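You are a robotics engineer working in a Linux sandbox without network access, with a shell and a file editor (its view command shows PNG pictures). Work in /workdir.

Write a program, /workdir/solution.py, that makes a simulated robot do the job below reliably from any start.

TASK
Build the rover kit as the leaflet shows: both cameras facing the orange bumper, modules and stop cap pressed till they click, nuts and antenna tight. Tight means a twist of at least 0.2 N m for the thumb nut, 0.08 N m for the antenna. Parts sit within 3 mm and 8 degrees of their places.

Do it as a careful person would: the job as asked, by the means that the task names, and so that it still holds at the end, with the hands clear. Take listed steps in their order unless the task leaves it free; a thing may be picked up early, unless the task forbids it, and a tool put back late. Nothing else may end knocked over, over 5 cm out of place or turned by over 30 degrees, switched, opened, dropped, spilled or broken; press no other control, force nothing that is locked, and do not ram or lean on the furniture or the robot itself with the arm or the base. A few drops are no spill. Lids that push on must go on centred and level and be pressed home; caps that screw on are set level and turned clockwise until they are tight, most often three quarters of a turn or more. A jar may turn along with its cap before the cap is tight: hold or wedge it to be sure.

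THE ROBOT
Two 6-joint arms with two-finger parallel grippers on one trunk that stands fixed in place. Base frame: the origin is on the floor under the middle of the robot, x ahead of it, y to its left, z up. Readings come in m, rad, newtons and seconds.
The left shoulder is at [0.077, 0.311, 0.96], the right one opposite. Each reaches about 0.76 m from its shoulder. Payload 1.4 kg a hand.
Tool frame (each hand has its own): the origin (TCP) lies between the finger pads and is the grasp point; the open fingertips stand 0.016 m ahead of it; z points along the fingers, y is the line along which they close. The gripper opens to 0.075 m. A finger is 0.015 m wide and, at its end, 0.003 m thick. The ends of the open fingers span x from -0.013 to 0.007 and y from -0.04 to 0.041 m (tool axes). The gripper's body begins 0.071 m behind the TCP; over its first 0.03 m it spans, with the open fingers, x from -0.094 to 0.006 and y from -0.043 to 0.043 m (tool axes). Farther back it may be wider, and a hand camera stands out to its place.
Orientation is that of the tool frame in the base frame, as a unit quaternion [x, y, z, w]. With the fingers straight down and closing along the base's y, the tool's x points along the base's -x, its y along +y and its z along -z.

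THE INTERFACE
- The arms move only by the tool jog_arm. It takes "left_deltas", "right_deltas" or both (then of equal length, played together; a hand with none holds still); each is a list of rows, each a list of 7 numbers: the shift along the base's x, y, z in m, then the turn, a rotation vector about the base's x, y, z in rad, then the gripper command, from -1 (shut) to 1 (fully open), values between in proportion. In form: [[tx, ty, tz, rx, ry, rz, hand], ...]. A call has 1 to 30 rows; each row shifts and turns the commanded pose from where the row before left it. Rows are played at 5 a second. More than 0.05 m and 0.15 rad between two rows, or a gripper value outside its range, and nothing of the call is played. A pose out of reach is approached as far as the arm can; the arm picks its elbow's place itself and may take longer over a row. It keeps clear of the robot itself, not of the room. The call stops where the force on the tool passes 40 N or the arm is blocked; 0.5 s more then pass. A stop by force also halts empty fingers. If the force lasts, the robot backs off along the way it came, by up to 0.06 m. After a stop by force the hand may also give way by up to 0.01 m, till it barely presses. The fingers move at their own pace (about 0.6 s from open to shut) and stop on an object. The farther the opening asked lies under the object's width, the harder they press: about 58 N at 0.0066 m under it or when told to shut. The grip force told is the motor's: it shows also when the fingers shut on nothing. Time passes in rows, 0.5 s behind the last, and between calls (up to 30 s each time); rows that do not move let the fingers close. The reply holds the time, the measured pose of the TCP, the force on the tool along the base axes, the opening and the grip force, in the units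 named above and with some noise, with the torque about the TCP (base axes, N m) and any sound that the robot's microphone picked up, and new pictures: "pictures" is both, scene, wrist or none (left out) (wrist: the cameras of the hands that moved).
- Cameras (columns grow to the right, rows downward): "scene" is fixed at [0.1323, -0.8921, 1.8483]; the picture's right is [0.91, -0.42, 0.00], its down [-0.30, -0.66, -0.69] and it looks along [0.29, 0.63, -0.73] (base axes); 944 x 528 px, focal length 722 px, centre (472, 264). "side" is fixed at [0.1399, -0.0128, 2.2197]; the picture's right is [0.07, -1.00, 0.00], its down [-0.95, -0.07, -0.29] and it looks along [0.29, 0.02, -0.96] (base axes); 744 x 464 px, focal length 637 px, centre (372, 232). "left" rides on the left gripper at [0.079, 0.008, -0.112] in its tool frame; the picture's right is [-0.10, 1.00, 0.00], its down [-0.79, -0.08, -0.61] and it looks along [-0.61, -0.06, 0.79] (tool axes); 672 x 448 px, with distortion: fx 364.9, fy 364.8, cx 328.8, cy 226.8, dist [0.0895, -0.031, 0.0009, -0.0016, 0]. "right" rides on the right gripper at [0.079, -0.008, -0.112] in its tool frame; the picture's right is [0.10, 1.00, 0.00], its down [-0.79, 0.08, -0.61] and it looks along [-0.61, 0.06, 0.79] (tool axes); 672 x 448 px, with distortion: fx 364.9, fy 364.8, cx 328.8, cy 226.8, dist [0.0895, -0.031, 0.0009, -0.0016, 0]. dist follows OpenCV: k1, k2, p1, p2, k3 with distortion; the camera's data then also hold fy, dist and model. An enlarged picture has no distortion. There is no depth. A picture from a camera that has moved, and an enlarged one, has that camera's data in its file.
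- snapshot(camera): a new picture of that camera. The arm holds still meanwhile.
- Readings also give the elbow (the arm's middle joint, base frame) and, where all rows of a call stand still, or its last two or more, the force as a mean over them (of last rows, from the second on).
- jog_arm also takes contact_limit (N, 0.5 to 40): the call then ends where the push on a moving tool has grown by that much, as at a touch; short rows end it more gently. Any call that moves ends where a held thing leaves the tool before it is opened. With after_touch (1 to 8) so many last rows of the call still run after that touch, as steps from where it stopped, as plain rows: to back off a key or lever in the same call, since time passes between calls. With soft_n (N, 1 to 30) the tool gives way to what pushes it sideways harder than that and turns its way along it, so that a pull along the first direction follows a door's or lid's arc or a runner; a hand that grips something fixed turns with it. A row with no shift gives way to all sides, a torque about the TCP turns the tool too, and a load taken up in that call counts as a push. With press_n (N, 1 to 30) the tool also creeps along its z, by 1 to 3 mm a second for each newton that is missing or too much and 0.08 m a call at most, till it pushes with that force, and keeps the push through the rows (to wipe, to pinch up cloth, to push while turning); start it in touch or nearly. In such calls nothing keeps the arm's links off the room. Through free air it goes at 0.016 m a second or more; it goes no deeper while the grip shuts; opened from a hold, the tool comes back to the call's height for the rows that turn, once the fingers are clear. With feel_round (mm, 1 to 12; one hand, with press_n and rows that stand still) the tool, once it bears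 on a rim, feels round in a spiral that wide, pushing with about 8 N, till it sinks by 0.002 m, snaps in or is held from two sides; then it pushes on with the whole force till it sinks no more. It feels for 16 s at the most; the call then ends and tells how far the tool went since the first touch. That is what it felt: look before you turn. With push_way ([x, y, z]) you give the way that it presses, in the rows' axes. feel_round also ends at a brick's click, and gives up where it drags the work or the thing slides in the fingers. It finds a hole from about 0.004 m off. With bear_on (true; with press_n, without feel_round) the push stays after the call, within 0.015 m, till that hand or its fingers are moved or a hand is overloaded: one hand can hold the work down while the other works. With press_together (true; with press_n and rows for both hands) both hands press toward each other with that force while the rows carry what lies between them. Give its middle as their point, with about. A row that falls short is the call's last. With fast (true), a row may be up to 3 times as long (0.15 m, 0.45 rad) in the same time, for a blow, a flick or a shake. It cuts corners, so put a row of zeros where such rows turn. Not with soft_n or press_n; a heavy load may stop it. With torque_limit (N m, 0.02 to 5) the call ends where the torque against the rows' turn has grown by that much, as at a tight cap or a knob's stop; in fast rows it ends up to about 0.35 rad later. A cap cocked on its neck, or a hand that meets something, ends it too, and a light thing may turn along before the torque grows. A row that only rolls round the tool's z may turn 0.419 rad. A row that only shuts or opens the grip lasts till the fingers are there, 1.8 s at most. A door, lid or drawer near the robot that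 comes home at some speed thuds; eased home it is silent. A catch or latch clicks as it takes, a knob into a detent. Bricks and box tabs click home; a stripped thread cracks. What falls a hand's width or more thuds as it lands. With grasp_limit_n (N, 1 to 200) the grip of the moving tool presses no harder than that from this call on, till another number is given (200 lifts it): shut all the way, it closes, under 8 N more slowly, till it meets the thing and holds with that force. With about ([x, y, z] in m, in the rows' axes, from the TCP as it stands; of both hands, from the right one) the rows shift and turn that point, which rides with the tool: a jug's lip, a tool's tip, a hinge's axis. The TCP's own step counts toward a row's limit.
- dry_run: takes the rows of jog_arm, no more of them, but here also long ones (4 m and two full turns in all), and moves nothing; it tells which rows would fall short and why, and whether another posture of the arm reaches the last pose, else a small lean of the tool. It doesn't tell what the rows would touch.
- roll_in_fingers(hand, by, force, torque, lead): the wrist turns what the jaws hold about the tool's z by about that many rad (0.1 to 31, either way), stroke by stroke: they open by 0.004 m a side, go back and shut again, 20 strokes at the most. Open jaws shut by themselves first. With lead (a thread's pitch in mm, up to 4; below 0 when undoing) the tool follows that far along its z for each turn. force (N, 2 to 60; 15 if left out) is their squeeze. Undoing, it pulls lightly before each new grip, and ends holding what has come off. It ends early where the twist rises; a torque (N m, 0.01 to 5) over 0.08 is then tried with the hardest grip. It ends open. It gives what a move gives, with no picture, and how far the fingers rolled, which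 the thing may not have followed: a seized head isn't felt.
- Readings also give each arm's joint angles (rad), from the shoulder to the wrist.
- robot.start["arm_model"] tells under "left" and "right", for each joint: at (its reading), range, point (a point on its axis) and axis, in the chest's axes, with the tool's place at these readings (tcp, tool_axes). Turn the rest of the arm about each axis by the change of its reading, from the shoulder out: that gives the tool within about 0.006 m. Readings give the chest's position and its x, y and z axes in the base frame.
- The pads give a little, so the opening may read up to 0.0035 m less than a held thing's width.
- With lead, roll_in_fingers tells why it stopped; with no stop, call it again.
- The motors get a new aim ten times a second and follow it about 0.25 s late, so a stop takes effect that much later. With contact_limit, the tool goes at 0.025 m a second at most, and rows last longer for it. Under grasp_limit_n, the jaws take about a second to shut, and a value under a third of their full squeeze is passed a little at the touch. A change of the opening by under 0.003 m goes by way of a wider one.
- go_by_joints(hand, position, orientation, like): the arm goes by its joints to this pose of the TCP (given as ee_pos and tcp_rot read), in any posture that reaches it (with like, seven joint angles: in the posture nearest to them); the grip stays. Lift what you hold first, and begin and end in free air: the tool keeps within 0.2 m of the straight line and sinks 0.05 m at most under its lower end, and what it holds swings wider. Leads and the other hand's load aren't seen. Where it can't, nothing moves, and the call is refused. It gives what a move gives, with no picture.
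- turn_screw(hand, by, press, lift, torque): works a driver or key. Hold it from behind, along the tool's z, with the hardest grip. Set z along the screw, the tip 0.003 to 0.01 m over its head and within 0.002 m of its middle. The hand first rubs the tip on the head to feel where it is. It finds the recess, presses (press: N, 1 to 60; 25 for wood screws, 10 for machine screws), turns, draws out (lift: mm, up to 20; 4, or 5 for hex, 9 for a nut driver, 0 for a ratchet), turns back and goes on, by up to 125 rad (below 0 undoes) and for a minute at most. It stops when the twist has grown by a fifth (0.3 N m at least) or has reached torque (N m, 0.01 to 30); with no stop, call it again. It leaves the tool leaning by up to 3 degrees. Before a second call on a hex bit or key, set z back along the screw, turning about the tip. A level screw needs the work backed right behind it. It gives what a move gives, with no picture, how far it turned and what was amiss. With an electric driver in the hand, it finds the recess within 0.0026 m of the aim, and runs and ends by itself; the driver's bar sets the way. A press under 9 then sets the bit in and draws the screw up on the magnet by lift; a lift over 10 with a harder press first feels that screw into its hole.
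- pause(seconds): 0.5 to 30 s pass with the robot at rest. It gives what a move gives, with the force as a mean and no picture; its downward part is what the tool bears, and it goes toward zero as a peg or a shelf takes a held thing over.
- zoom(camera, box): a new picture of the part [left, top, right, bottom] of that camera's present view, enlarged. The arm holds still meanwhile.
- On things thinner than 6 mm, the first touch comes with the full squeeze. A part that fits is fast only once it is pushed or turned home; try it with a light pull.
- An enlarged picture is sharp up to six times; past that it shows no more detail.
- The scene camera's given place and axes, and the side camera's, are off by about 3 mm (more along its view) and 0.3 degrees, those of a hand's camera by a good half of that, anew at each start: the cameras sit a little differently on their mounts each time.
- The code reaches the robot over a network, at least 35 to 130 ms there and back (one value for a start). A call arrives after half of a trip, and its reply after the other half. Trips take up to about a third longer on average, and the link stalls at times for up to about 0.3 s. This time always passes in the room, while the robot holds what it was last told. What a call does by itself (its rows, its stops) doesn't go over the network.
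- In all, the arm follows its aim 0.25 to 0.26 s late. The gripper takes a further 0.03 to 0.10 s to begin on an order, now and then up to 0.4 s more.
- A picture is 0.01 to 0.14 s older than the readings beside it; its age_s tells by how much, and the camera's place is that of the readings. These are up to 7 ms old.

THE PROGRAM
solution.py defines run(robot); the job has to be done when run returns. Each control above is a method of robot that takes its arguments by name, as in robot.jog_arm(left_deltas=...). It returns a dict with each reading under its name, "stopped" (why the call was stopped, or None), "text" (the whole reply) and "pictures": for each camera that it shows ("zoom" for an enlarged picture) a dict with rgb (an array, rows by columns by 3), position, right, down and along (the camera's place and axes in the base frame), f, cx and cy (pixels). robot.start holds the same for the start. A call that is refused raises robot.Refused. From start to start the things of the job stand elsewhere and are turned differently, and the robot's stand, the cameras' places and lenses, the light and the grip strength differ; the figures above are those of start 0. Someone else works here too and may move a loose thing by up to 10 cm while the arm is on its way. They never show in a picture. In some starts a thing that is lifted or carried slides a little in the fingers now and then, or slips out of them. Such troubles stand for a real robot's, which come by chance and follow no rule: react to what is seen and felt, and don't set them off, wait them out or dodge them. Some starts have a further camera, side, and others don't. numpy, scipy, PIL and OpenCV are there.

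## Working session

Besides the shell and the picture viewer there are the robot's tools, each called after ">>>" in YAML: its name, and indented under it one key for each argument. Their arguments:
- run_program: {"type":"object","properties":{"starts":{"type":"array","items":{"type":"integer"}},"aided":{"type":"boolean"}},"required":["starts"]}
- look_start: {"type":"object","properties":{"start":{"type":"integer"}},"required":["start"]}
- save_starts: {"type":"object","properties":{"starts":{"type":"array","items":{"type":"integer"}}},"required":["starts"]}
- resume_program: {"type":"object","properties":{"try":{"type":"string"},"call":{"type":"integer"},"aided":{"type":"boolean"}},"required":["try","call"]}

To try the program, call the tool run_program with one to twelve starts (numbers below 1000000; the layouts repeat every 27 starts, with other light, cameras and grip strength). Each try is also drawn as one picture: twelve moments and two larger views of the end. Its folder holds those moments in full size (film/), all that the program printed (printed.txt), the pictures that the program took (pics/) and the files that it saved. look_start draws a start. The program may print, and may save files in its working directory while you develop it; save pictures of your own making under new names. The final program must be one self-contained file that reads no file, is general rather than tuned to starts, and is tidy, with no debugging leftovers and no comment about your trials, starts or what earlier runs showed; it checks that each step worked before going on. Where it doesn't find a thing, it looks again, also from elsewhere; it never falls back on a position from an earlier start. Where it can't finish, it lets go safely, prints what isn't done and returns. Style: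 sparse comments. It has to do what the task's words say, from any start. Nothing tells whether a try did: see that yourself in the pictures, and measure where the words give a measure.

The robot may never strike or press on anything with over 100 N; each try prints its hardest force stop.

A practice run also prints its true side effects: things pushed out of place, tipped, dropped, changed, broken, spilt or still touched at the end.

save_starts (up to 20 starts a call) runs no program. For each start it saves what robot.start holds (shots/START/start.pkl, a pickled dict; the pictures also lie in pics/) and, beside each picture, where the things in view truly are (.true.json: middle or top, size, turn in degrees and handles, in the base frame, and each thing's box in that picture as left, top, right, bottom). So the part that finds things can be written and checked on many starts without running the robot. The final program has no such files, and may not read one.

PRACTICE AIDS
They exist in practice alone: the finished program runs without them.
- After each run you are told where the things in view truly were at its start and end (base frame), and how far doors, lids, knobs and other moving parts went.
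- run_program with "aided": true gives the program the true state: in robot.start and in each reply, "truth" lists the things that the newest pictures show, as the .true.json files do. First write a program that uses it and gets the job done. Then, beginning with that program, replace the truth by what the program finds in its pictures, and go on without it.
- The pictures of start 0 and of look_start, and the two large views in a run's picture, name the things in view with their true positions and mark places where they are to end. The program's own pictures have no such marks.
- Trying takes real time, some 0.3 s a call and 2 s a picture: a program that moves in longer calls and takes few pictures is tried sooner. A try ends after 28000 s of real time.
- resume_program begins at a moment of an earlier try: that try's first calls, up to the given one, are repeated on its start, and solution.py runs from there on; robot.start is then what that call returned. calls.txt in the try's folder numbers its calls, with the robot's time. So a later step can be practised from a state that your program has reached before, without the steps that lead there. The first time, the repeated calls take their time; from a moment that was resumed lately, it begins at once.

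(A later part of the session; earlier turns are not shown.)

>>> run_program:
  starts: [27,28,29,3,31,32,33,35,36,37,39,41]

```text
start 27: the program ran to its end; ended at 2625 s after 1112 calls; force stops 0; side effects: none; picture: runs/024_start27/film.png
truly, at the start (base frame, m): rover base middle [0.635, 0.035, 0.82], turned -88.0 degrees; short spacer middle [0.468, 0.217, 0.766], turned -91.0 degrees; long spacer middle [0.466, 0.082, 0.773], turned -91.0 degrees; short spacer middle [0.467, 0.172, 0.766], turned -91.0 degrees; long spacer middle [0.465, 0.037, 0.773], turned -91.0 degrees; short spacer middle [0.467, 0.127, 0.766], turned -91.0 degrees; long spacer middle [0.464, -0.008, 0.773], turned -91.0 degrees; plywood deck middle [0.694, 0.267, 0.764], turned -87.0 degrees; top deck middle [0.677, -0.205, 0.767], turned -89.0 degrees; rover battery middle [0.482, 0.304, 0.753], turned -94.0 degrees; rover computer middle [0.611, 0.434, 0.753], turned -78.0 degrees; camera mast middle [0.462, -0.106, 0.799], turned -91.0 degrees; motor driver middle [0.517, 0.421, 0.752], turned -72.0 degrees; stereo camera middle [0.451, -0.23, 0.753], turned -113.0 degrees; thumb nut middle [0.466, -0.329, 0.748], turned 163.0 degrees; thumb nut middle [0.514, -0.376, 0.748], turned -170.0 degrees
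truly, at the end (base frame, m): rover base middle [0.602, 0.042, 0.82], turned -30.0 degrees; short spacer middle [0.641, 0.11, 0.808], turned 15.0 degrees; long spacer middle [0.64, 0.11, 0.856], turned -81.0 degrees; short spacer middle [0.654, -0.014, 0.808], turned -64.0 degrees; long spacer middle [0.654, -0.014, 0.856], turned -82.0 degrees; short spacer middle [0.527, 0.06, 0.808], turned -4.0 degrees; long spacer middle [0.526, 0.061, 0.856], turned -81.0 degrees; plywood deck middle [0.602, 0.042, 0.834], turned -30.0 degrees; top deck middle [0.601, 0.042, 0.892], turned -30.0 degrees; rover battery middle [0.584, 0.012, 0.803], turned -30.0 degrees; rover computer middle [0.612, 0.058, 0.844], turned -30.0 degrees; camera mast middle [0.581, 0.099, 0.937], turned -30.0 degrees; motor driver middle [0.617, 0.068, 0.803], turned -30.0 degrees; stereo camera middle [0.57, -0.014, 0.844], turned -30.0 degrees; thumb nut middle [0.655, -0.014, 0.894], turned 157.0 degrees; thumb nut middle [0.527, 0.06, 0.894], turned -145.0 degrees
1.0 37.9 0.4 -0.4 0.1
1099/2603     l move n 3 err -0.1 -0.0 3.4 -0.0 -0.1 0.0 w 21.1 e -32
1102/2604   track v[1101, 1102] x1 all 0.76 mast 0.76/257 | moved 0.7 0.3 0.1 -0.0 0.0 0.1 | off 0.8 0.3 27.2 -0.0 -0.1 0.1
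1103/2609     l move n 18 err 0.3 0.3 -9.9 0.2 0.8 0.0 push [ 0.   0.  -1.4] F [-5.8, 2.6, -3.4] M [-0.04, -0.1, -0.01] w 21.1 e -29
1104/2610     l move n 3 err -0.2 1.1 -0.8 0.1 0.3 0.2 push [ 0  0 -2] F [6.3, -0.9, 1.6] M [-0.01, -0.03, -0.08] w 21.1 e -25
1105/2611     l move n 2 err 0.4 -0.1 0.1 -0.0 -0.0 0.1 push [ 0.   0.  -0.4] F [-0.2, 0.7, -1.2] M [-0.04, -0.04, 0.02] w 21.1 e -25
1106/2612     l grip w 46.2 0.2
1107/2614     l move n 4 err -0.1 -0.1 -2.5 0.1 0.2 0.0 w 46.2 e -32
1110/2615   track v[1109, 1110] x1 all 0.74 mast 0.71/260 | moved 0.5 -1.0 0.3 0.1 -0.3 0.1 | off -0.2 0.5 -0.6 0.2 0.0 0.2
1110/2615 ELBOW -32 l move/align
1110/2615 ==== checkpoint finish
1112/2625 ==== checkpoint end
1112/2625 wall {'jog_arm': 3832, 'pause': 181, 'zoom': 421} cpu 451

start 28: the program ran to its end; ended at 2451 s after 1059 calls; force stops 0; side effects: none; picture: runs/024_start28/film.png
truly, at the start (base frame, m): rover base middle [0.623, 0.044, 0.82], turned -94.0 degrees; short spacer middle [0.473, 0.202, 0.766], turned -92.0 degrees; long spacer middle [0.469, 0.067, 0.773], turned -92.0 degrees; short spacer middle [0.472, 0.157, 0.766], turned -92.0 degrees; long spacer middle [0.467, 0.022, 0.773], turned -92.0 degrees; short spacer middle [0.47, 0.112, 0.766], turned -92.0 degrees; long spacer middle [0.466, -0.023, 0.773], turned -92.0 degrees; plywood deck middle [0.668, 0.268, 0.764], turned -90.0 degrees; top deck middle [0.665, -0.2, 0.767], turned -87.0 degrees; rover battery middle [0.5, 0.32, 0.753], turned -89.0 degrees; rover computer middle [0.654, 0.417, 0.753], turned -97.0 degrees; camera mast middle [0.463, -0.121, 0.799], turned -92.0 degrees; motor driver middle [0.559, 0.427, 0.752], turned -57.0 degrees; stereo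 camera middle [0.442, -0.217, 0.753], turned -96.0 degrees; thumb nut middle [0.48, -0.311, 0.748], turned -157.0 degrees; thumb nut middle [0.512, -0.365, 0.748], turned 166.0 degrees
truly, at the end (base frame, m): rover base middle [0.602, 0.036, 0.82], turned -30.0 degrees; short spacer middle [0.641, 0.104, 0.808], turned 6.0 degrees; long spacer middle [0.64, 0.104, 0.856], turned -69.0 degrees; short spacer middle [0.655, -0.02, 0.808], turned -21.0 degrees; long spacer middle [0.655, -0.019, 0.856], turned -71.0 degrees; short spacer middle [0.527, 0.054, 0.808], turned 0.0 degrees; long spacer middle [0.526, 0.054, 0.856], turned -81.0 degrees; plywood deck middle [0.602, 0.037, 0.834], turned -30.0 degrees; top deck middle [0.601, 0.036, 0.892], turned -30.0 degrees; rover battery middle [0.585, 0.006, 0.803], turned -30.0 degrees; rover computer middle [0.612, 0.054, 0.844], turned -30.0 degrees; camera mast middle [0.581, 0.094, 0.937], turned -29.0 degrees; motor driver middle [0.617, 0.062, 0.803], turned -30.0 degrees; stereo camera middle [0.57, -0.019, 0.844], turned -30.0 degrees; thumb nut middle [0.527, 0.054, 0.894], turned -147.0 degrees; thumb nut middle [0.655, -0.019, 0.894], turned 149.0 degrees
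/268 | moved 0.2 -0.5 -0.5 -0.1 -0.1 -0.0 | off 1.2 1.0 22.1 0.0 -0.1 0.3
1048/2426     l move n 1 err 0.1 -0.9 1.0 -0.1 -0.1 0.1 w 21.0 e -35
1049/2426     l move n 1 err -0.2 -0.7 1.2 -0.2 -0.1 -0.0 w 21.0 e -35
1050/2430     l move n 15 err 0.1 -0.1 -6.5 0.3 0.3 -0.1 push [ 0.   0.  -1.4] F [-1.6, 1.1, -1.7] M [-0.02, -0.1, -0.01] w 21.0 e -33
1051/2432     l move n 4 err -0.9 -0.3 -0.7 -0.1 -0.2 0.1 push [ 0  0 -2] F [-1.6, 1.7, 1.1] M [0.06, -0.08, -0.05] w 21.0 e -28
1052/2432     l move n 2 err -0.2 -0.1 0.1 0.1 -0.3 0.1 push [ 0.   0.  -0.4] F [0.2, 0.5, -0.6] M [0.02, -0.04, -0.04] w 21.0 e -27
1053/2434     l grip w 46.0 0.1
1054/2435     l move n 4 err -0.0 -0.1 1.6 -0.0 -0.1 0.0 w 46.0 e -35
1057/2436   track v[1056, 1057] x4 all 0.73 mast 0.68/238 | moved 0.4 0.2 -0.0 0.2 0.2 0.2 | off -0.2 0.1 -0.7 0.1 0.0 0.2
1057/2436 ELBOW -43 l move/pick
1057/2436 ==== checkpoint finish
1059/2451 ==== checkpoint end
1059/2451 wall {'jog_arm': 3570, 'pause': 168, 'zoom': 379} cpu 456

start 29: the program ran to its end; ended at 87 s after 52 calls; force stops 0; side effects: none; picture: runs/024_start29/film.png
truly, at the start (base frame, m): rover base middle [0.663, 0.039, 0.82], turned -79.0 degrees; short spacer middle [0.452, 0.189, 0.766], turned -83.0 degrees; long spacer middle [0.468, 0.055, 0.773], turned -83.0 degrees; short spacer middle [0.458, 0.144, 0.766], turned -83.0 degrees; long spacer middle [0.473, 0.01, 0.773], turned -83.0 degrees; short spacer middle [0.463, 0.099, 0.766], turned -83.0 degrees; long spacer middle [0.478, -0.035, 0.773], turned -83.0 degrees; plywood deck middle [0.69, 0.27, 0.764], turned -89.0 degrees; top deck middle [0.668, -0.188, 0.767], turned -90.0 degrees; rover battery middle [0.529, 0.343, 0.753], turned -96.0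 degrees; rover computer middle [0.677, 0.437, 0.753], turned -85.0 degrees; camera mast middle [0.489, -0.132, 0.799], turned -83.0 degrees; motor driver middle [0.45, 0.29, 0.752], turned -52.0 degrees; stereo camera middle [0.47, -0.253, 0.753], turned -85.0 degrees; thumb nut middle [0.494, -0.381, 0.748], turned -162.0 degrees; thumb nut middle [0.443, -0.328, 0.748], turned -175.0 degrees
truly, at the end (base frame, m): rover base middle [0.604, 0.044, 0.82], turned -112.0 degrees; short spacer middle [0.452, 0.189, 0.766], turned -83.0 degrees; long spacer middle [0.468, 0.055, 0.773], turned -83.0 degrees; short spacer middle [0.458, 0.144, 0.766], turned -83.0 degrees; long spacer middle [0.473, 0.01, 0.773], turned -83.0 degrees; short spacer middle [0.463, 0.099, 0.766], turned -83.0 degrees; long spacer middle [0.478, -0.035, 0.773], turned -83.0 degrees; plywood deck middle [0.69, 0.27, 0.764], turned -89.0 degrees; top deck middle [0.668, -0.188, 0.767], turned -90.0 degrees; rover battery middle [0.529, 0.343, 0.753], turned -96.0 degrees; rover computer middle [0.677, 0.437, 0.753], turned -85.0 degrees; camera mast middle [0.489, -0.132, 0.799], turned -83.0 degrees; motor driver middle [0.45, 0.29, 0.752], turned -52.0 degrees; stereo camera middle [0.47, -0.253, 0.753], turned -85.0 degrees; thumb nut middle [0.494, -0.381, 0.748], turned -162.0 degrees; thumb nut middle [0.443, -0.328, 0.748], turned -175.0 degrees
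8 -1.2 -0.1 0.3 -0.1 w 24.4 e -13
39/70   track v[39] x1 all 0.75 base 0.73/521 | moved 0.5 0.4 0.0 -0.0 -0.0 -0.1
40/72     r move n 5 err 0.6 -0.2 0.4 -0.1 -0.2 -0.0 w 24.0 e -29
52/86   track v[51, 52] x1 all 0.73 base 0.71/1199 stere 0.27/14 | moved 1.6 -1.6 0.0 -0.0 -0.0 1.6
52/86 base off -0.6 -1.8 0.0 -0.0 -0.0 2.4 at 602.0 50.0
52/86 ELBOW -29 r move/shift_base
52/86 ==== checkpoint 2 driver
52/86 PLAN driver 0.10 0.4s
52/86 > DRAG
52/86 > RELAY
the driver is out of reach
52/86 PLAN driver 0.10 0.5s
52/86 > DRAG
52/86 > RELAY
the driver is out of reach
52/86 PLAN driver 0.10 0.6s
52/86 > DRAG
52/86 > RELAY
the driver is out of reach
52/86 PLAN driver 0.10 0.6s
52/86 > DRAG
52/86 > RELAY
the driver is out of reach
52/86 PLAN driver 0.10 0.5s
52/86 > DRAG
52/86 > RELAY
the driver is out of reach
52/86 PLAN driver 0.10 0.5s
52/86 > DRAG
52/86 > RELAY
the driver is out of reach
52/86 FAILED the driver could not be fitted
52/86 wall {'jog_arm': 53, 'pause': 11, 'zoom': 52} cpu 239

start 3: the program ran to its end; ended at 2630 s after 1116 calls; force stops 0; side effects: none; picture: runs/024_start3/film.png
truly, at the start (base frame, m): rover base middle [0.625, 0.051, 0.82], turned -93.0 degrees; short spacer middle [0.467, 0.232, 0.766], turned -89.0 degrees; long spacer middle [0.47, 0.097, 0.773], turned -89.0 degrees; short spacer middle [0.468, 0.187, 0.766], turned -89.0 degrees; long spacer middle [0.471, 0.052, 0.773], turned -89.0 degrees; short spacer middle [0.469, 0.142, 0.766], turned -89.0 degrees; long spacer middle [0.472, 0.007, 0.773], turned -89.0 degrees; plywood deck middle [0.653, 0.268, 0.764], turned -89.0 degrees; top deck middle [0.665, -0.175, 0.767], turned -87.0 degrees; rover battery middle [0.457, 0.317, 0.753], turned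 -103.0 degrees; rover computer middle [0.63, 0.423, 0.753], turned -74.0 degrees; camera mast middle [0.475, -0.091, 0.799], turned -89.0 degrees; motor driver middle [0.489, 0.416, 0.752], turned -75.0 degrees; stereo camera middle [0.442, -0.197, 0.753], turned -85.0 degrees; thumb nut middle [0.45, -0.287, 0.748], turned 143.0 degrees; thumb nut middle [0.538, -0.323, 0.748], turned -168.0 degrees
truly, at the end (base frame, m): rover base middle [0.609, 0.045, 0.82], turned -29.0 degrees; short spacer middle [0.647, 0.114, 0.808], turned 31.0 degrees; long spacer middle [0.646, 0.114, 0.856], turned -79.0 degrees; short spacer middle [0.663, -0.01, 0.808], turned -21.0 degrees; long spacer middle [0.663, -0.01, 0.856], turned -74.0 degrees; short spacer middle [0.534, 0.062, 0.808], turned -2.0 degrees; long spacer middle [0.533, 0.062, 0.856], turned -78.0 degrees; plywood deck middle [0.609, 0.046, 0.834], turned -29.0 degrees; top deck middle [0.608, 0.045, 0.892], turned -29.0 degrees; rover battery middle [0.593, 0.015, 0.803], turned -29.0 degrees; rover computer middle [0.619, 0.063, 0.844], turned -29.0 degrees; camera mast middle [0.587, 0.103, 0.937], turned -29.0 degrees; motor driver middle [0.624, 0.072, 0.803], turned -29.0 degrees; stereo camera middle [0.578, -0.01, 0.844], turned -29.0 degrees; thumb nut middle [0.534, 0.062, 0.894], turned 151.0 degrees; thumb nut middle [0.663, -0.01, 0.894], turned -135.0 degrees
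0.74/272 | moved -0.5 0.0 -1.3 -0.0 0.2 -0.0 | off -0.4 0.9 22.1 -0.1 0.0 0.1
1105/2610     l move n 1 err 0.8 0.3 -0.1 -0.2 -0.1 0.1 w 21.0 e -31
1106/2611     l move n 1 err -0.4 -0.9 -0.7 0.2 0.3 0.1 w 21.0 e -31
1107/2614     l move n 14 err -0.4 -1.8 -5.9 0.1 0.3 -0.2 push [ 0.   0.  -1.4] F [-3.5, 1.9, -1.9] M [-0.07, -0.1, -0.03] w 21.0 e -29
1108/2616     l move n 4 err -0.2 1.1 -1.6 -0.1 0.1 0.2 push [ 0  0 -2] F [-5.9, 2.1, -4.1] M [-0.03, -0.18, 0.08] w 21.0 e -24
1109/2617     l move n 2 err 0.1 -0.2 1.3 -0.3 -0.3 0.2 push [ 0.   0.  -0.4] F [7.1, -2.3, 2.7] M [0.05, 0.07, 0.05] w 21.0 e -24
1110/2618     l grip w 46.3 0.1
1111/2619     l move n 4 err 0.0 0.1 1.2 -0.1 -0.2 0.2 w 46.3 e -30
1114/2621   track v[1113, 1114] x1 all 0.75 mast 0.75/247 | moved 0.3 -0.3 -0.2 0.3 -0.0 0.2 | off 0.1 0.8 -1.8 0.2 0.1 0.3
1114/2621 ELBOW -31 l move/align
1114/2621 ==== checkpoint finish
1116/2630 ==== checkpoint end
1116/2630 wall {'jog_arm': 3910, 'pause': 180, 'zoom': 429} cpu 450

start 31: the program ran to its end; ended at 2542 s after 1122 calls; force stops 0; side effects: none; picture: runs/024_start31/film.png
truly, at the start (base frame, m): rover base middle [0.638, 0.04, 0.82], turned -91.0 degrees; short spacer middle [0.463, 0.202, 0.766], turned -88.0 degrees; long spacer middle [0.468, 0.067, 0.773], turned -88.0 degrees; short spacer middle [0.465, 0.157, 0.766], turned -88.0 degrees; long spacer middle [0.47, 0.022, 0.773], turned -88.0 degrees; short spacer middle [0.467, 0.112, 0.766], turned -88.0 degrees; long spacer middle [0.472, -0.023, 0.773], turned -88.0 degrees; plywood deck middle [0.633, 0.265, 0.764], turned -90.0 degrees; top deck middle [0.674, -0.203, 0.767], turned -85.0 degrees; rover battery middle [0.473, 0.29, 0.753], turned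 -102.0 degrees; rover computer middle [0.706, 0.431, 0.753], turned -103.0 degrees; camera mast middle [0.476, -0.121, 0.799], turned -88.0 degrees; motor driver middle [0.464, 0.419, 0.752], turned -86.0 degrees; stereo camera middle [0.442, -0.261, 0.753], turned -79.0 degrees; thumb nut middle [0.446, -0.357, 0.748], turned -164.0 degrees; thumb nut middle [0.515, -0.353, 0.748], turned 159.0 degrees
truly, at the end (base frame, m): rover base middle [0.605, 0.047, 0.82], turned -34.0 degrees; short spacer middle [0.649, 0.112, 0.808], turned -6.0 degrees; long spacer middle [0.648, 0.112, 0.856], turned -77.0 degrees; short spacer middle [0.654, -0.012, 0.808], turned -23.0 degrees; long spacer middle [0.654, -0.012, 0.856], turned -78.0 degrees; short spacer middle [0.532, 0.07, 0.808], turned -1.0 degrees; long spacer middle [0.531, 0.07, 0.856], turned -77.0 degrees; plywood deck middle [0.605, 0.048, 0.834], turned -34.0 degrees; top deck middle [0.604, 0.047, 0.892], turned -34.0 degrees; rover battery middle [0.585, 0.019, 0.803], turned -34.0 degrees; rover computer middle [0.617, 0.065, 0.844], turned -34.0 degrees; camera mast middle [0.588, 0.106, 0.937], turned -34.0 degrees; motor driver middle [0.622, 0.072, 0.803], turned -34.0 degrees; stereo camera middle [0.569, -0.005, 0.844], turned -33.0 degrees; thumb nut middle [0.654, -0.012, 0.894], turned -163.0 degrees; thumb nut middle [0.531, 0.07, 0.894], turned 179.0 degrees
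0 0.2 w 21.1 e -38
1111/2522   track v[1110, 1111] x1 all 0.76 mast 0.75/302 | moved 0.9 0.4 -0.7 0.1 -0.1 -0.1 | off 1.3 0.2 23.8 -0.1 -0.0 0.1
1112/2524     l move n 1 err -0.3 0.3 -0.1 -0.2 0.1 0.3 w 21.1 e -36
1113/2527     l move n 14 err 0.3 -0.2 -8.5 0.3 0.5 -0.2 push [ 0.   0.  -1.4] F [2.0, -0.6, 0.8] M [-0.06, -0.02, -0.07] w 21.1 e -34
1114/2528     l move n 4 err -0.8 0.1 -0.6 0.1 0.2 0.1 push [ 0  0 -2] F [2.8, -0.8, 4.0] M [0.09, 0.07, -0.09] w 21.1 e -30
1115/2530     l move n 2 err 0.1 -0.3 0.1 -0.0 -0.0 -0.1 push [ 0.   0.  -0.4] F [2.3, 1.2, 0.6] M [-0.04, -0.06, -0.02] w 21.1 e -30
1116/2531     l grip w 39.0 0.1
1117/2532     l move n 4 err 0.1 0.1 1.5 -0.1 -0.1 -0.0 w 39.0 e -38
1120/2533   track v[1119, 1120] x1 all 0.74 mast 0.70/269 | moved 0.7 -0.7 0.1 -0.1 0.0 -0.1 | off -0.5 -0.1 -0.6 0.0 0.2 -0.0
1120/2533 ELBOW -42 l move/pick
1120/2533 ==== checkpoint finish
1122/2542 ==== checkpoint end
1122/2542 wall {'jog_arm': 3980, 'pause': 188, 'zoom': 406} cpu 443

start 32: the program ran to its end; ended at 175 s after 89 calls; force stops 0; side effects: none; picture: runs/024_start32/film.png
truly, at the start (base frame, m): rover base middle [0.652, 0.033, 0.82], turned -84.0 degrees; short spacer middle [0.454, 0.219, 0.766], turned -85.0 degrees; long spacer middle [0.467, 0.084, 0.773], turned -85.0 degrees; short spacer middle [0.458, 0.174, 0.766], turned -85.0 degrees; long spacer middle [0.471, 0.04, 0.773], turned -85.0 degrees; short spacer middle [0.462, 0.129, 0.766], turned -85.0 degrees; long spacer middle [0.475, -0.005, 0.773], turned -85.0 degrees; plywood deck middle [0.666, 0.253, 0.764], turned -87.0 degrees; top deck middle [0.669, -0.191, 0.767], turned -95.0 degrees; rover battery middle [0.525, 0.328, 0.753], turned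 -82.0 degrees; rover computer middle [0.736, 0.42, 0.753], turned -112.0 degrees; camera mast middle [0.484, -0.103, 0.799], turned -85.0 degrees; motor driver middle [0.521, 0.434, 0.752], turned -79.0 degrees; stereo camera middle [0.443, -0.212, 0.753], turned -101.0 degrees; thumb nut middle [0.478, -0.358, 0.748], turned 164.0 degrees; thumb nut middle [0.53, -0.32, 0.748], turned 173.0 degrees
truly, at the end (base frame, m): rover base middle [0.603, 0.034, 0.82], turned -115.0 degrees; short spacer middle [0.454, 0.219, 0.766], turned -85.0 degrees; long spacer middle [0.467, 0.084, 0.773], turned -85.0 degrees; short spacer middle [0.458, 0.174, 0.766], turned -85.0 degrees; long spacer middle [0.471, 0.04, 0.773], turned -85.0 degrees; short spacer middle [0.462, 0.129, 0.766], turned -85.0 degrees; long spacer middle [0.475, -0.005, 0.773], turned -85.0 degrees; plywood deck middle [0.666, 0.253, 0.764], turned -87.0 degrees; top deck middle [0.669, -0.191, 0.767], turned -95.0 degrees; rover battery middle [0.525, 0.328, 0.753], turned -82.0 degrees; rover computer middle [0.736, 0.42, 0.753], turned -112.0 degrees; camera mast middle [0.484, -0.103, 0.799], turned -85.0 degrees; motor driver middle [0.585, 0.43, 0.752], turned -79.0 degrees; stereo camera middle [0.443, -0.212, 0.753], turned -101.0 degrees; thumb nut middle [0.478, -0.358, 0.748], turned 164.0 degrees; thumb nut middle [0.53, -0.32, 0.748], turned 173.0 degrees
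.00/43 | moved 0.0 0.0 0.0 0.0 0.0 0.0
74/137   spot driver None False
77/152   track v[77] x4 all 0.33 drive 0.10/77 | moved 0.0 0.0 0.0 0.0 0.0 0.0
80/160   track v[80] x4 all 0.46 base 0.63/214 top d 0.25/30 drive 0.11/86 | moved 0.0 0.0 0.0 0.0 0.0 0.0
83/169   track v[83] x4 all 0.35 drive 0.20/111 | moved 0.0 0.0 0.0 0.0 0.0 0.0
83/169   spot driver left False
83/169 > FIND
85/169   confirm driver scene False at 517 427 733 yaw -169 | v85:0.01/40
89/175   confirm driver left True at 583 435 740 yaw 101 | v89:0.45/102 v89:0.15/83 v89:0.86/55
89/175 PLAN driver 0.10 0.4s
89/175 > DRAG
89/175 > RELAY
the driver is out of reach
89/175 PLAN driver 0.10 0.4s
89/175 > DRAG
89/175 > RELAY
the driver is out of reach
89/175 PLAN driver 0.10 0.2s
89/175 > DRAG
89/175 > RELAY
the driver is out of reach
89/175 PLAN driver 0.10 0.2s
89/175 > DRAG
89/175 > RELAY
the driver is out of reach
89/175 FAILED the driver could not be fitted
89/175 wall {'jog_arm': 96, 'pause': 19, 'zoom': 94} cpu 178

start 33: the program ran to its end; ended at 2521 s after 1089 calls; force stops 0; side effects: none; picture: runs/024_start33/film.png
truly, at the start (base frame, m): rover base middle [0.644, 0.035, 0.82], turned -87.0 degrees; short spacer middle [0.459, 0.18, 0.766], turned -88.0 degrees; long spacer middle [0.464, 0.045, 0.773], turned -88.0 degrees; short spacer middle [0.46, 0.135, 0.766], turned -88.0 degrees; long spacer middle [0.466, 0.0, 0.773], turned -88.0 degrees; short spacer middle [0.462, 0.09, 0.766], turned -88.0 degrees; long spacer middle [0.468, -0.045, 0.773], turned -88.0 degrees; plywood deck middle [0.668, 0.268, 0.764], turned -90.0 degrees; top deck middle [0.677, -0.186, 0.767], turned -87.0 degrees; rover battery middle [0.53, 0.331, 0.753], turned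 -104.0 degrees; rover computer middle [0.69, 0.423, 0.753], turned -117.0 degrees; camera mast middle [0.472, -0.143, 0.799], turned -88.0 degrees; motor driver middle [0.555, 0.431, 0.752], turned -86.0 degrees; stereo camera middle [0.447, -0.234, 0.753], turned -90.0 degrees; thumb nut middle [0.469, -0.389, 0.748], turned -171.0 degrees; thumb nut middle [0.518, -0.339, 0.748], turned -178.0 degrees
truly, at the end (base frame, m): rover base middle [0.605, 0.038, 0.82], turned -31.0 degrees; short spacer middle [0.645, 0.105, 0.808], turned -12.0 degrees; long spacer middle [0.645, 0.105, 0.856], turned -61.0 degrees; short spacer middle [0.656, -0.02, 0.808], turned 22.0 degrees; long spacer middle [0.656, -0.019, 0.856], turned -63.0 degrees; short spacer middle [0.53, 0.058, 0.808], turned 5.0 degrees; long spacer middle [0.53, 0.058, 0.856], turned -73.0 degrees; plywood deck middle [0.605, 0.039, 0.834], turned -31.0 degrees; top deck middle [0.605, 0.038, 0.892], turned -31.0 degrees; rover battery middle [0.587, 0.009, 0.803], turned -32.0 degrees; rover computer middle [0.616, 0.056, 0.844], turned -31.0 degrees; camera mast middle [0.586, 0.095, 0.937], turned -31.0 degrees; motor driver middle [0.621, 0.063, 0.803], turned -32.0 degrees; stereo camera middle [0.572, -0.016, 0.844], turned -31.0 degrees; thumb nut middle [0.646, 0.104, 0.894], turned -152.0 degrees; thumb nut middle [0.53, 0.058, 0.894], turned -159.0 degrees
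0.73/239 | moved 0.9 0.3 0.4 0.1 -0.2 -0.2 | off 2.0 -0.4 23.2 -0.1 -0.3 -0.0
1078/2501     l move n 1 err 0.8 -0.5 3.1 -0.1 -0.3 -0.1 w 20.9 e -30
1079/2502     l move n 1 err -0.8 -0.3 -0.1 0.0 0.1 -0.1 w 20.9 e -29
1080/2506     l move n 15 err 0.1 -0.1 -7.8 0.4 0.6 -0.1 push [ 0.   0.  -1.4] F [-8.2, 2.1, -3.4] M [0.04, -0.04, 0.03] w 20.9 e -28
1081/2507     l move n 4 err -0.8 -0.1 -1.0 0.0 0.1 -0.1 push [ 0  0 -2] F [0.5, -0.7, 1.1] M [0.02, 0.0, 0.01] w 20.9 e -23
1082/2508     l move n 2 err -0.1 -0.0 1.1 -0.1 -0.1 -0.0 push [ 0.   0.  -0.4] F [2.3, -0.7, 1.3] M [0.04, 0.02, 0.01] w 20.9 e -23
1083/2509     l grip w 38.5 0.1
1084/2510     l move n 4 err 0.1 0.3 0.3 -0.0 -0.1 0.0 w 38.5 e -29
1087/2512   track v[1086, 1087] x1 all 0.74 mast 0.71/232 | moved 1.2 0.5 -0.8 0.5 -0.3 -0.0 | off 0.1 0.6 -1.8 0.5 -0.1 -0.1
1087/2512 ELBOW -34 l move/pick
1087/2512 ==== checkpoint finish
1089/2521 ==== checkpoint end
1089/2521 wall {'jog_arm': 3789, 'pause': 179, 'zoom': 405} cpu 503

start 35: the program ran to its end; ended at 2660 s after 1100 calls; force stops 0; side effects: none; picture: runs/024_start35/film.png
truly, at the start (base frame, m): rover base middle [0.637, 0.044, 0.82], turned -96.0 degrees; short spacer middle [0.48, 0.236, 0.766], turned -89.0 degrees; long spacer middle [0.481, 0.101, 0.773], turned -89.0 degrees; short spacer middle [0.48, 0.191, 0.766], turned -89.0 degrees; long spacer middle [0.482, 0.056, 0.773], turned -89.0 degrees; short spacer middle [0.481, 0.146, 0.766], turned -89.0 degrees; long spacer middle [0.482, 0.011, 0.773], turned -89.0 degrees; plywood deck middle [0.7, 0.274, 0.764], turned -90.0 degrees; top deck middle [0.687, -0.208, 0.767], turned -90.0 degrees; rover battery middle [0.499, 0.324, 0.753], turned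 -88.0 degrees; rover computer middle [0.626, 0.429, 0.753], turned -98.0 degrees; camera mast middle [0.483, -0.087, 0.799], turned -89.0 degrees; motor driver middle [0.533, 0.416, 0.752], turned -119.0 degrees; stereo camera middle [0.472, -0.177, 0.753], turned -76.0 degrees; thumb nut middle [0.504, -0.403, 0.748], turned 175.0 degrees; thumb nut middle [0.443, -0.26, 0.748], turned 179.0 degrees
truly, at the end (base frame, m): rover base middle [0.619, 0.041, 0.82], turned -29.0 degrees; short spacer middle [0.657, 0.11, 0.808], turned 16.0 degrees; long spacer middle [0.657, 0.11, 0.856], turned -72.0 degrees; short spacer middle [0.672, -0.014, 0.808], turned -23.0 degrees; long spacer middle [0.673, -0.014, 0.856], turned -80.0 degrees; short spacer middle [0.543, 0.058, 0.808], turned -2.0 degrees; long spacer middle [0.543, 0.058, 0.856], turned -81.0 degrees; plywood deck middle [0.619, 0.041, 0.834], turned -29.0 degrees; top deck middle [0.619, 0.041, 0.892], turned -29.0 degrees; rover battery middle [0.602, 0.011, 0.803], turned -29.0 degrees; rover computer middle [0.628, 0.058, 0.844], turned -29.0 degrees; camera mast middle [0.597, 0.098, 0.937], turned -29.0 degrees; motor driver middle [0.633, 0.067, 0.803], turned -29.0 degrees; stereo camera middle [0.588, -0.015, 0.844], turned -29.0 degrees; thumb nut middle [0.657, 0.109, 0.894], turned -151.0 degrees; thumb nut middle [0.544, 0.058, 0.894], turned -179.0 degrees
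.8 36.6 0.5 -0.1 -0.3
1087/2638     l move n 3 err -0.9 -0.7 -0.7 0.2 0.1 -0.1 w 21.0 e -42
1090/2639   track v[1089, 1090] x1 all 0.74 mast 0.75/268 | moved 0.5 0.4 1.1 -0.1 -0.1 0.2 | off -0.6 -0.0 24.1 0.1 0.0 0.0
1091/2644     l move n 16 err 0.6 -0.2 -7.6 0.3 0.5 0.2 push [ 0.   0.  -1.4] F [-2.7, 0.8, -1.9] M [-0.03, -0.13, 0.0] w 21.0 e -38
1092/2645     l move n 4 err -0.4 -0.1 -2.5 0.2 0.1 0.0 push [ 0  0 -2] F [-9.2, 2.3, -2.8] M [-0.1, -0.09, 0.0] w 21.0 e -33
1093/2646     l move n 2 err 0.2 -0.1 0.8 -0.0 -0.1 -0.0 push [ 0.   0.  -0.4] F [1.7, 0.6, 0.0] M [0.02, 0.0, -0.04] w 21.0 e -33
1094/2647     l grip w 46.1 0.1
1095/2649     l move n 4 err 1.2 -0.6 1.8 -0.1 -0.4 -0.0 w 46.1 e -42
1098/2650   track v[1097, 1098] x1 all 0.73 mast 0.70/254 | moved 0.2 -0.0 0.8 0.1 -0.1 -0.0 | off -0.3 0.4 -1.7 0.3 -0.0 -0.1
1098/2650 ELBOW -42 l move/rise
1098/2650 ==== checkpoint finish
1100/2660 ==== checkpoint end
1100/2660 wall {'jog_arm': 4036, 'pause': 180, 'zoom': 408} cpu 444

start 36: the program ran to its end; ended at 2544 s after 1123 calls; force stops 0; side effects: none; picture: runs/024_start36/film.png
truly, at the start (base frame, m): rover base middle [0.666, 0.035, 0.82], turned -82.0 degrees; short spacer middle [0.496, 0.228, 0.766], turned -91.0 degrees; long spacer middle [0.493, 0.093, 0.773], turned -91.0 degrees; short spacer middle [0.495, 0.183, 0.766], turned -91.0 degrees; long spacer middle [0.492, 0.048, 0.773], turned -91.0 degrees; short spacer middle [0.494, 0.138, 0.766], turned -91.0 degrees; long spacer middle [0.49, 0.003, 0.773], turned -91.0 degrees; plywood deck middle [0.673, 0.265, 0.764], turned -97.0 degrees; top deck middle [0.681, -0.201, 0.767], turned -93.0 degrees; rover battery middle [0.455, 0.355, 0.753], turned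 -62.0 degrees; rover computer middle [0.69, 0.438, 0.753], turned -85.0 degrees; camera mast middle [0.488, -0.095, 0.799], turned -91.0 degrees; motor driver middle [0.531, 0.308, 0.752], turned -97.0 degrees; stereo camera middle [0.474, -0.239, 0.753], turned -82.0 degrees; thumb nut middle [0.465, -0.341, 0.748], turned 157.0 degrees; thumb nut middle [0.53, -0.377, 0.748], turned 160.0 degrees
truly, at the end (base frame, m): rover base middle [0.632, 0.038, 0.82], turned -29.0 degrees; short spacer middle [0.67, 0.107, 0.808], turned 30.0 degrees; long spacer middle [0.669, 0.107, 0.856], turned -83.0 degrees; short spacer middle [0.686, -0.017, 0.808], turned -23.0 degrees; long spacer middle [0.685, -0.017, 0.856], turned -94.0 degrees; short spacer middle [0.556, 0.055, 0.808], turned -4.0 degrees; long spacer middle [0.556, 0.055, 0.856], turned -74.0 degrees; plywood deck middle [0.632, 0.039, 0.834], turned -29.0 degrees; top deck middle [0.631, 0.039, 0.892], turned -29.0 degrees; rover battery middle [0.615, 0.008, 0.803], turned -28.0 degrees; rover computer middle [0.641, 0.056, 0.844], turned -29.0 degrees; camera mast middle [0.61, 0.096, 0.937], turned -29.0 degrees; motor driver middle [0.646, 0.065, 0.803], turned -29.0 degrees; stereo camera middle [0.601, -0.017, 0.844], turned -29.0 degrees; thumb nut middle [0.686, -0.017, 0.894], turned 157.0 degrees; thumb nut middle [0.556, 0.055, 0.894], turned 179.0 degrees
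ast 0.75/276 | moved 0.5 -0.4 0.0 -0.0 0.0 0.0 | off -0.5 1.1 21.5 0.3 0.5 -0.1
1112/2523     l move n 1 err 0.1 -0.8 0.3 -0.1 0.0 -0.0 w 21.1 e -46
1113/2524     l move n 1 err 0.4 -0.2 2.1 0.0 -0.2 -0.1 w 21.1 e -47
1114/2528     l move n 16 err -0.2 -0.1 -6.1 0.1 0.5 -0.1 push [ 0.   0.  -1.4] F [-3.7, 2.0, -2.9] M [-0.04, -0.12, 0.02] w 21.1 e -44
1115/2529     l move n 4 err -1.0 0.6 -0.9 -0.0 -0.0 0.1 push [ 0  0 -2] F [2.1, -1.1, 2.1] M [0.03, -0.03, 0.0] w 21.1 e -37
1116/2530     l move n 2 err -0.1 0.0 0.8 -0.0 -0.3 0.1 push [ 0.   0.  -0.4] F [8.3, -2.1, 3.4] M [0.05, 0.1, -0.06] w 21.1 e -37
1117/2531     l grip w 45.8 0.0
1118/2533     l move n 4 err 0.4 -0.1 1.1 -0.1 -0.5 -0.0 w 45.8 e -45
1121/2534   track v[1120, 1121] x1 all 0.73 mast 0.69/255 | moved 1.1 -0.3 0.3 0.2 0.1 0.5 | off 0.1 0.4 -0.6 0.2 0.1 0.6
1121/2534 ELBOW -48 l move/align
1121/2534 ==== checkpoint finish
1123/2544 ==== checkpoint end
1123/2544 wall {'jog_arm': 3999, 'pause': 171, 'zoom': 390} cpu 425

start 37: the program ran to its end; ended at 2667 s after 1172 calls; force stops 0; side effects: none; picture: runs/024_start37/film.png
truly, at the start (base frame, m): rover base middle [0.683, 0.042, 0.82], turned -97.0 degrees; short spacer middle [0.458, 0.201, 0.766], turned -84.0 degrees; long spacer middle [0.472, 0.066, 0.773], turned -84.0 degrees; short spacer middle [0.463, 0.156, 0.766], turned -84.0 degrees; long spacer middle [0.477, 0.022, 0.773], turned -84.0 degrees; short spacer middle [0.468, 0.111, 0.766], turned -84.0 degrees; long spacer middle [0.482, -0.023, 0.773], turned -84.0 degrees; plywood deck middle [0.68, 0.272, 0.764], turned -97.0 degrees; top deck middle [0.692, -0.188, 0.767], turned -99.0 degrees; rover battery middle [0.485, 0.292, 0.753], turned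 -119.0 degrees; rover computer middle [0.661, 0.433, 0.753], turned -86.0 degrees; camera mast middle [0.492, -0.121, 0.799], turned -84.0 degrees; motor driver middle [0.439, 0.377, 0.752], turned -93.0 degrees; stereo camera middle [0.465, -0.253, 0.753], turned -62.0 degrees; thumb nut middle [0.443, -0.346, 0.748], turned 147.0 degrees; thumb nut middle [0.534, -0.305, 0.748], turned -159.0 degrees
truly, at the end (base frame, m): rover base middle [0.61, 0.046, 0.82], turned -30.0 degrees; short spacer middle [0.649, 0.114, 0.808], turned 24.0 degrees; long spacer middle [0.648, 0.114, 0.856], turned -48.0 degrees; short spacer middle [0.664, -0.009, 0.808], turned 10.0 degrees; long spacer middle [0.663, -0.009, 0.856], turned -83.0 degrees; short spacer middle [0.535, 0.063, 0.808], turned 8.0 degrees; long spacer middle [0.535, 0.064, 0.856], turned -73.0 degrees; plywood deck middle [0.61, 0.046, 0.834], turned -30.0 degrees; top deck middle [0.61, 0.046, 0.892], turned -30.0 degrees; rover battery middle [0.593, 0.016, 0.803], turned -29.0 degrees; rover computer middle [0.621, 0.063, 0.844], turned -30.0 degrees; camera mast middle [0.59, 0.104, 0.937], turned -29.0 degrees; motor driver middle [0.625, 0.072, 0.803], turned -30.0 degrees; stereo camera middle [0.578, -0.009, 0.844], turned -30.0 degrees; thumb nut middle [0.649, 0.114, 0.894], turned 170.0 degrees; thumb nut middle [0.664, -0.009, 0.894], turned -155.0 degrees
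ast 0.75/268 | moved 0.9 -0.1 -0.3 0.1 -0.0 -0.1 | off 2.1 0.3 23.0 0.1 -0.0 -0.1
1161/2648     l move n 1 err 0.0 0.8 1.0 0.1 -0.0 -0.0 w 21.2 e -29
1162/2649     l move n 1 err -0.9 0.8 -0.8 0.1 -0.1 -0.1 w 21.2 e -28
1163/2652     l move n 14 err 0.3 0.3 -7.5 0.4 0.7 0.1 push [ 0.   0.  -1.4] F [-0.3, 0.5, -0.5] M [-0.02, -0.05, -0.04] w 21.2 e -28
1164/2654     l move n 4 err -0.7 0.6 -0.6 0.2 0.1 0.2 push [ 0  0 -2] F [2.8, -0.7, 2.3] M [0.03, 0.09, 0.0] w 21.2 e -23
1165/2655     l move n 2 err -0.1 -0.4 0.3 0.1 0.0 0.1 push [ 0.   0.  -0.4] F [0.0, 1.0, -1.0] M [-0.01, -0.05, 0.01] w 21.2 e -24
1166/2656     l grip w 38.8 0.1
1167/2657     l move n 4 err 0.9 -1.2 -1.7 0.0 0.0 -0.1 w 38.8 e -30
1170/2658   track v[1169, 1170] x1 all 0.73 mast 0.69/252 | moved 0.6 -0.7 -0.1 -0.1 -0.1 0.2 | off -0.2 0.1 -0.7 0.0 0.0 0.3
1170/2658 ELBOW -39 l move/pick
1170/2658 ==== checkpoint finish
1172/2667 ==== checkpoint end
1172/2667 wall {'jog_arm': 3850, 'pause': 184, 'zoom': 416} cpu 530

start 39: the program ran to its end; ended at 2428 s after 1027 calls; force stops 0; side effects: none; picture: runs/024_start39/film.png
truly, at the start (base frame, m): rover base middle [0.69, 0.049, 0.82], turned -88.0 degrees; short spacer middle [0.444, 0.203, 0.766], turned -85.0 degrees; long spacer middle [0.455, 0.068, 0.773], turned -85.0 degrees; short spacer middle [0.447, 0.158, 0.766], turned -85.0 degrees; long spacer middle [0.458, 0.024, 0.773], turned -85.0 degrees; short spacer middle [0.451, 0.113, 0.766], turned -85.0 degrees; long spacer middle [0.462, -0.021, 0.773], turned -85.0 degrees; plywood deck middle [0.668, 0.268, 0.764], turned -90.0 degrees; top deck middle [0.675, -0.187, 0.767], turned -91.0 degrees; rover battery middle [0.512, 0.309, 0.753], turned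 -121.0 degrees; rover computer middle [0.617, 0.436, 0.753], turned -100.0 degrees; camera mast middle [0.47, -0.119, 0.799], turned -85.0 degrees; motor driver middle [0.484, 0.415, 0.752], turned -108.0 degrees; stereo camera middle [0.438, -0.25, 0.753], turned -96.0 degrees; thumb nut middle [0.535, -0.381, 0.748], turned 169.0 degrees; thumb nut middle [0.626, -0.385, 0.748], turned -162.0 degrees
truly, at the end (base frame, m): rover base middle [0.595, 0.041, 0.82], turned -32.0 degrees; short spacer middle [0.637, 0.107, 0.808], turned -13.0 degrees; long spacer middle [0.636, 0.107, 0.856], turned -62.0 degrees; short spacer middle [0.646, -0.017, 0.808], turned -17.0 degrees; long spacer middle [0.646, -0.017, 0.856], turned -78.0 degrees; short spacer middle [0.521, 0.061, 0.808], turned 40.0 degrees; long spacer middle [0.52, 0.062, 0.856], turned -86.0 degrees; plywood deck middle [0.595, 0.041, 0.834], turned -32.0 degrees; top deck middle [0.595, 0.041, 0.892], turned -32.0 degrees; rover battery middle [0.577, 0.011, 0.803], turned -32.0 degrees; rover computer middle [0.606, 0.058, 0.844], turned -32.0 degrees; camera mast middle [0.577, 0.099, 0.937], turned -32.0 degrees; motor driver middle [0.611, 0.066, 0.803], turned -32.0 degrees; stereo camera middle [0.561, -0.013, 0.844], turned -32.0 degrees; thumb nut middle [0.636, 0.107, 0.894], turned -161.0 degrees; thumb nut middle [0.521, 0.062, 0.894], turned -143.0 degrees
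1 -0.0 w 21.0 e -28
1016/2407   track v[1015, 1016] x1 all 0.75 mast 0.75/281 | moved -0.4 -0.0 -0.6 0.0 0.1 -0.1 | off 0.3 1.0 19.8 0.3 0.2 -0.1
1017/2409     l move n 1 err 0.1 0.1 0.9 -0.1 -0.0 -0.1 w 21.0 e -28
1018/2412     l move n 15 err 0.5 0.2 -7.5 0.2 0.5 -0.1 push [ 0.   0.  -1.4] F [-3.8, 1.4, -2.2] M [-0.03, -0.1, -0.01] w 21.0 e -26
1019/2414     l move n 4 err -0.4 0.1 -1.3 0.1 -0.0 0.1 push [ 0  0 -2] F [-0.4, 0.1, 0.4] M [0.03, 0.0, -0.03] w 21.0 e -21
1020/2415     l move n 2 err 0.1 -0.2 0.5 -0.0 -0.1 -0.0 push [ 0.   0.  -0.4] F [-0.3, 0.8, -1.1] M [-0.01, -0.06, 0.02] w 21.0 e -21
1021/2416     l grip w 46.2 0.0
1022/2417     l move n 4 err 0.5 -0.3 1.0 -0.2 -0.4 0.0 w 46.2 e -27
1025/2418   track v[1024, 1025] x1 all 0.73 mast 0.70/262 | moved 0.2 -0.0 -0.5 0.1 0.1 -0.2 | off -0.1 0.5 -1.8 0.3 0.0 -0.2
1025/2418 ELBOW -30 l move/pick
1025/2418 ==== checkpoint finish
1027/2428 ==== checkpoint end
1027/2428 wall {'jog_arm': 3552, 'pause': 176, 'zoom': 388} cpu 430

start 41: the program ran to its end; ended at 2909 s after 1359 calls; force stops 0; side effects: none; picture: runs/024_start41/film.png
truly, at the start (base frame, m): rover base middle [0.679, 0.043, 0.82], turned -88.0 degrees; short spacer middle [0.481, 0.236, 0.766], turned -86.0 degrees; long spacer middle [0.49, 0.101, 0.773], turned -86.0 degrees; short spacer middle [0.484, 0.191, 0.766], turned -86.0 degrees; long spacer middle [0.493, 0.056, 0.773], turned -86.0 degrees; short spacer middle [0.487, 0.146, 0.766], turned -86.0 degrees; long spacer middle [0.495, 0.011, 0.773], turned -86.0 degrees; plywood deck middle [0.68, 0.276, 0.764], turned -95.0 degrees; top deck middle [0.682, -0.194, 0.767], turned -88.0 degrees; rover battery middle [0.518, 0.333, 0.753], turned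 -77.0 degrees; rover computer middle [0.621, 0.432, 0.753], turned -88.0 degrees; camera mast middle [0.502, -0.087, 0.799], turned -86.0 degrees; motor driver middle [0.467, 0.436, 0.752], turned -123.0 degrees; stereo camera middle [0.452, -0.25, 0.753], turned -64.0 degrees; thumb nut middle [0.44, -0.366, 0.748], turned 160.0 degrees; thumb nut middle [0.508, -0.348, 0.748], turned 143.0 degrees
truly, at the end (base frame, m): rover base middle [0.629, 0.048, 0.82], turned -28.0 degrees; short spacer middle [0.667, 0.117, 0.808], turned 32.0 degrees; long spacer middle [0.666, 0.117, 0.856], turned -65.0 degrees; short spacer middle [0.684, -0.006, 0.808], turned -8.0 degrees; long spacer middle [0.684, -0.006, 0.856], turned -76.0 degrees; short spacer middle [0.554, 0.065, 0.808], turned 0.0 degrees; long spacer middle [0.554, 0.065, 0.856], turned -78.0 degrees; plywood deck middle [0.629, 0.049, 0.834], turned -29.0 degrees; top deck middle [0.629, 0.049, 0.892], turned -28.0 degrees; rover battery middle [0.614, 0.018, 0.803], turned -28.0 degrees; rover computer middle [0.639, 0.066, 0.844], turned -28.0 degrees; camera mast middle [0.608, 0.107, 0.937], turned -29.0 degrees; motor driver middle [0.644, 0.075, 0.803], turned -28.0 degrees; stereo camera middle [0.599, -0.008, 0.844], turned -28.0 degrees; thumb nut middle [0.666, 0.117, 0.894], turned 179.0 degrees; thumb nut middle [0.554, 0.064, 0.894], turned 159.0 degrees
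280 | moved 0.9 -0.0 -0.3 0.1 -0.1 0.0 | off -0.4 -0.8 22.4 0.3 -0.0 -0.3
1348/2888     l move n 1 err -1.0 -0.8 1.1 -0.1 0.1 0.0 w 21.1 e -44
1349/2889     l move n 1 err -0.0 -0.4 -0.5 0.1 0.1 0.2 w 21.1 e -43
1350/2893     l move n 14 err -0.6 -0.9 -5.9 0.1 0.8 0.0 push [ 0.   0.  -1.4] F [-3.4, 0.7, -1.6] M [-0.04, -0.07, -0.04] w 21.1 e -42
1351/2894     l move n 4 err -1.2 1.3 -1.6 0.1 0.3 -0.0 push [ 0  0 -2] F [-8.5, 1.3, -3.9] M [-0.09, -0.15, 0.08] w 21.1 e -36
1352/2895     l move n 2 err 0.6 -0.3 1.5 -0.1 -0.0 0.1 push [ 0.   0.  -0.4] F [6.7, -2.4, 1.9] M [-0.04, 0.09, -0.02] w 21.1 e -36
1353/2896     l grip w 46.1 0.1
1354/2898     l move n 4 err 1.4 1.5 1.7 -0.2 -0.2 0.1 w 46.1 e -45
1357/2899   track v[1356, 1357] x1 all 0.73 mast 0.71/275 | moved 1.7 -0.8 -0.3 0.3 -0.3 -0.5 | off 0.1 1.1 -1.9 0.4 -0.0 -0.6
1357/2899 ELBOW -45 l move/rise
1357/2899 ==== checkpoint finish
1359/2909 ==== checkpoint end
1359/2909 wall {'jog_arm': 4258, 'pause': 241, 'zoom': 586} cpu 529
```

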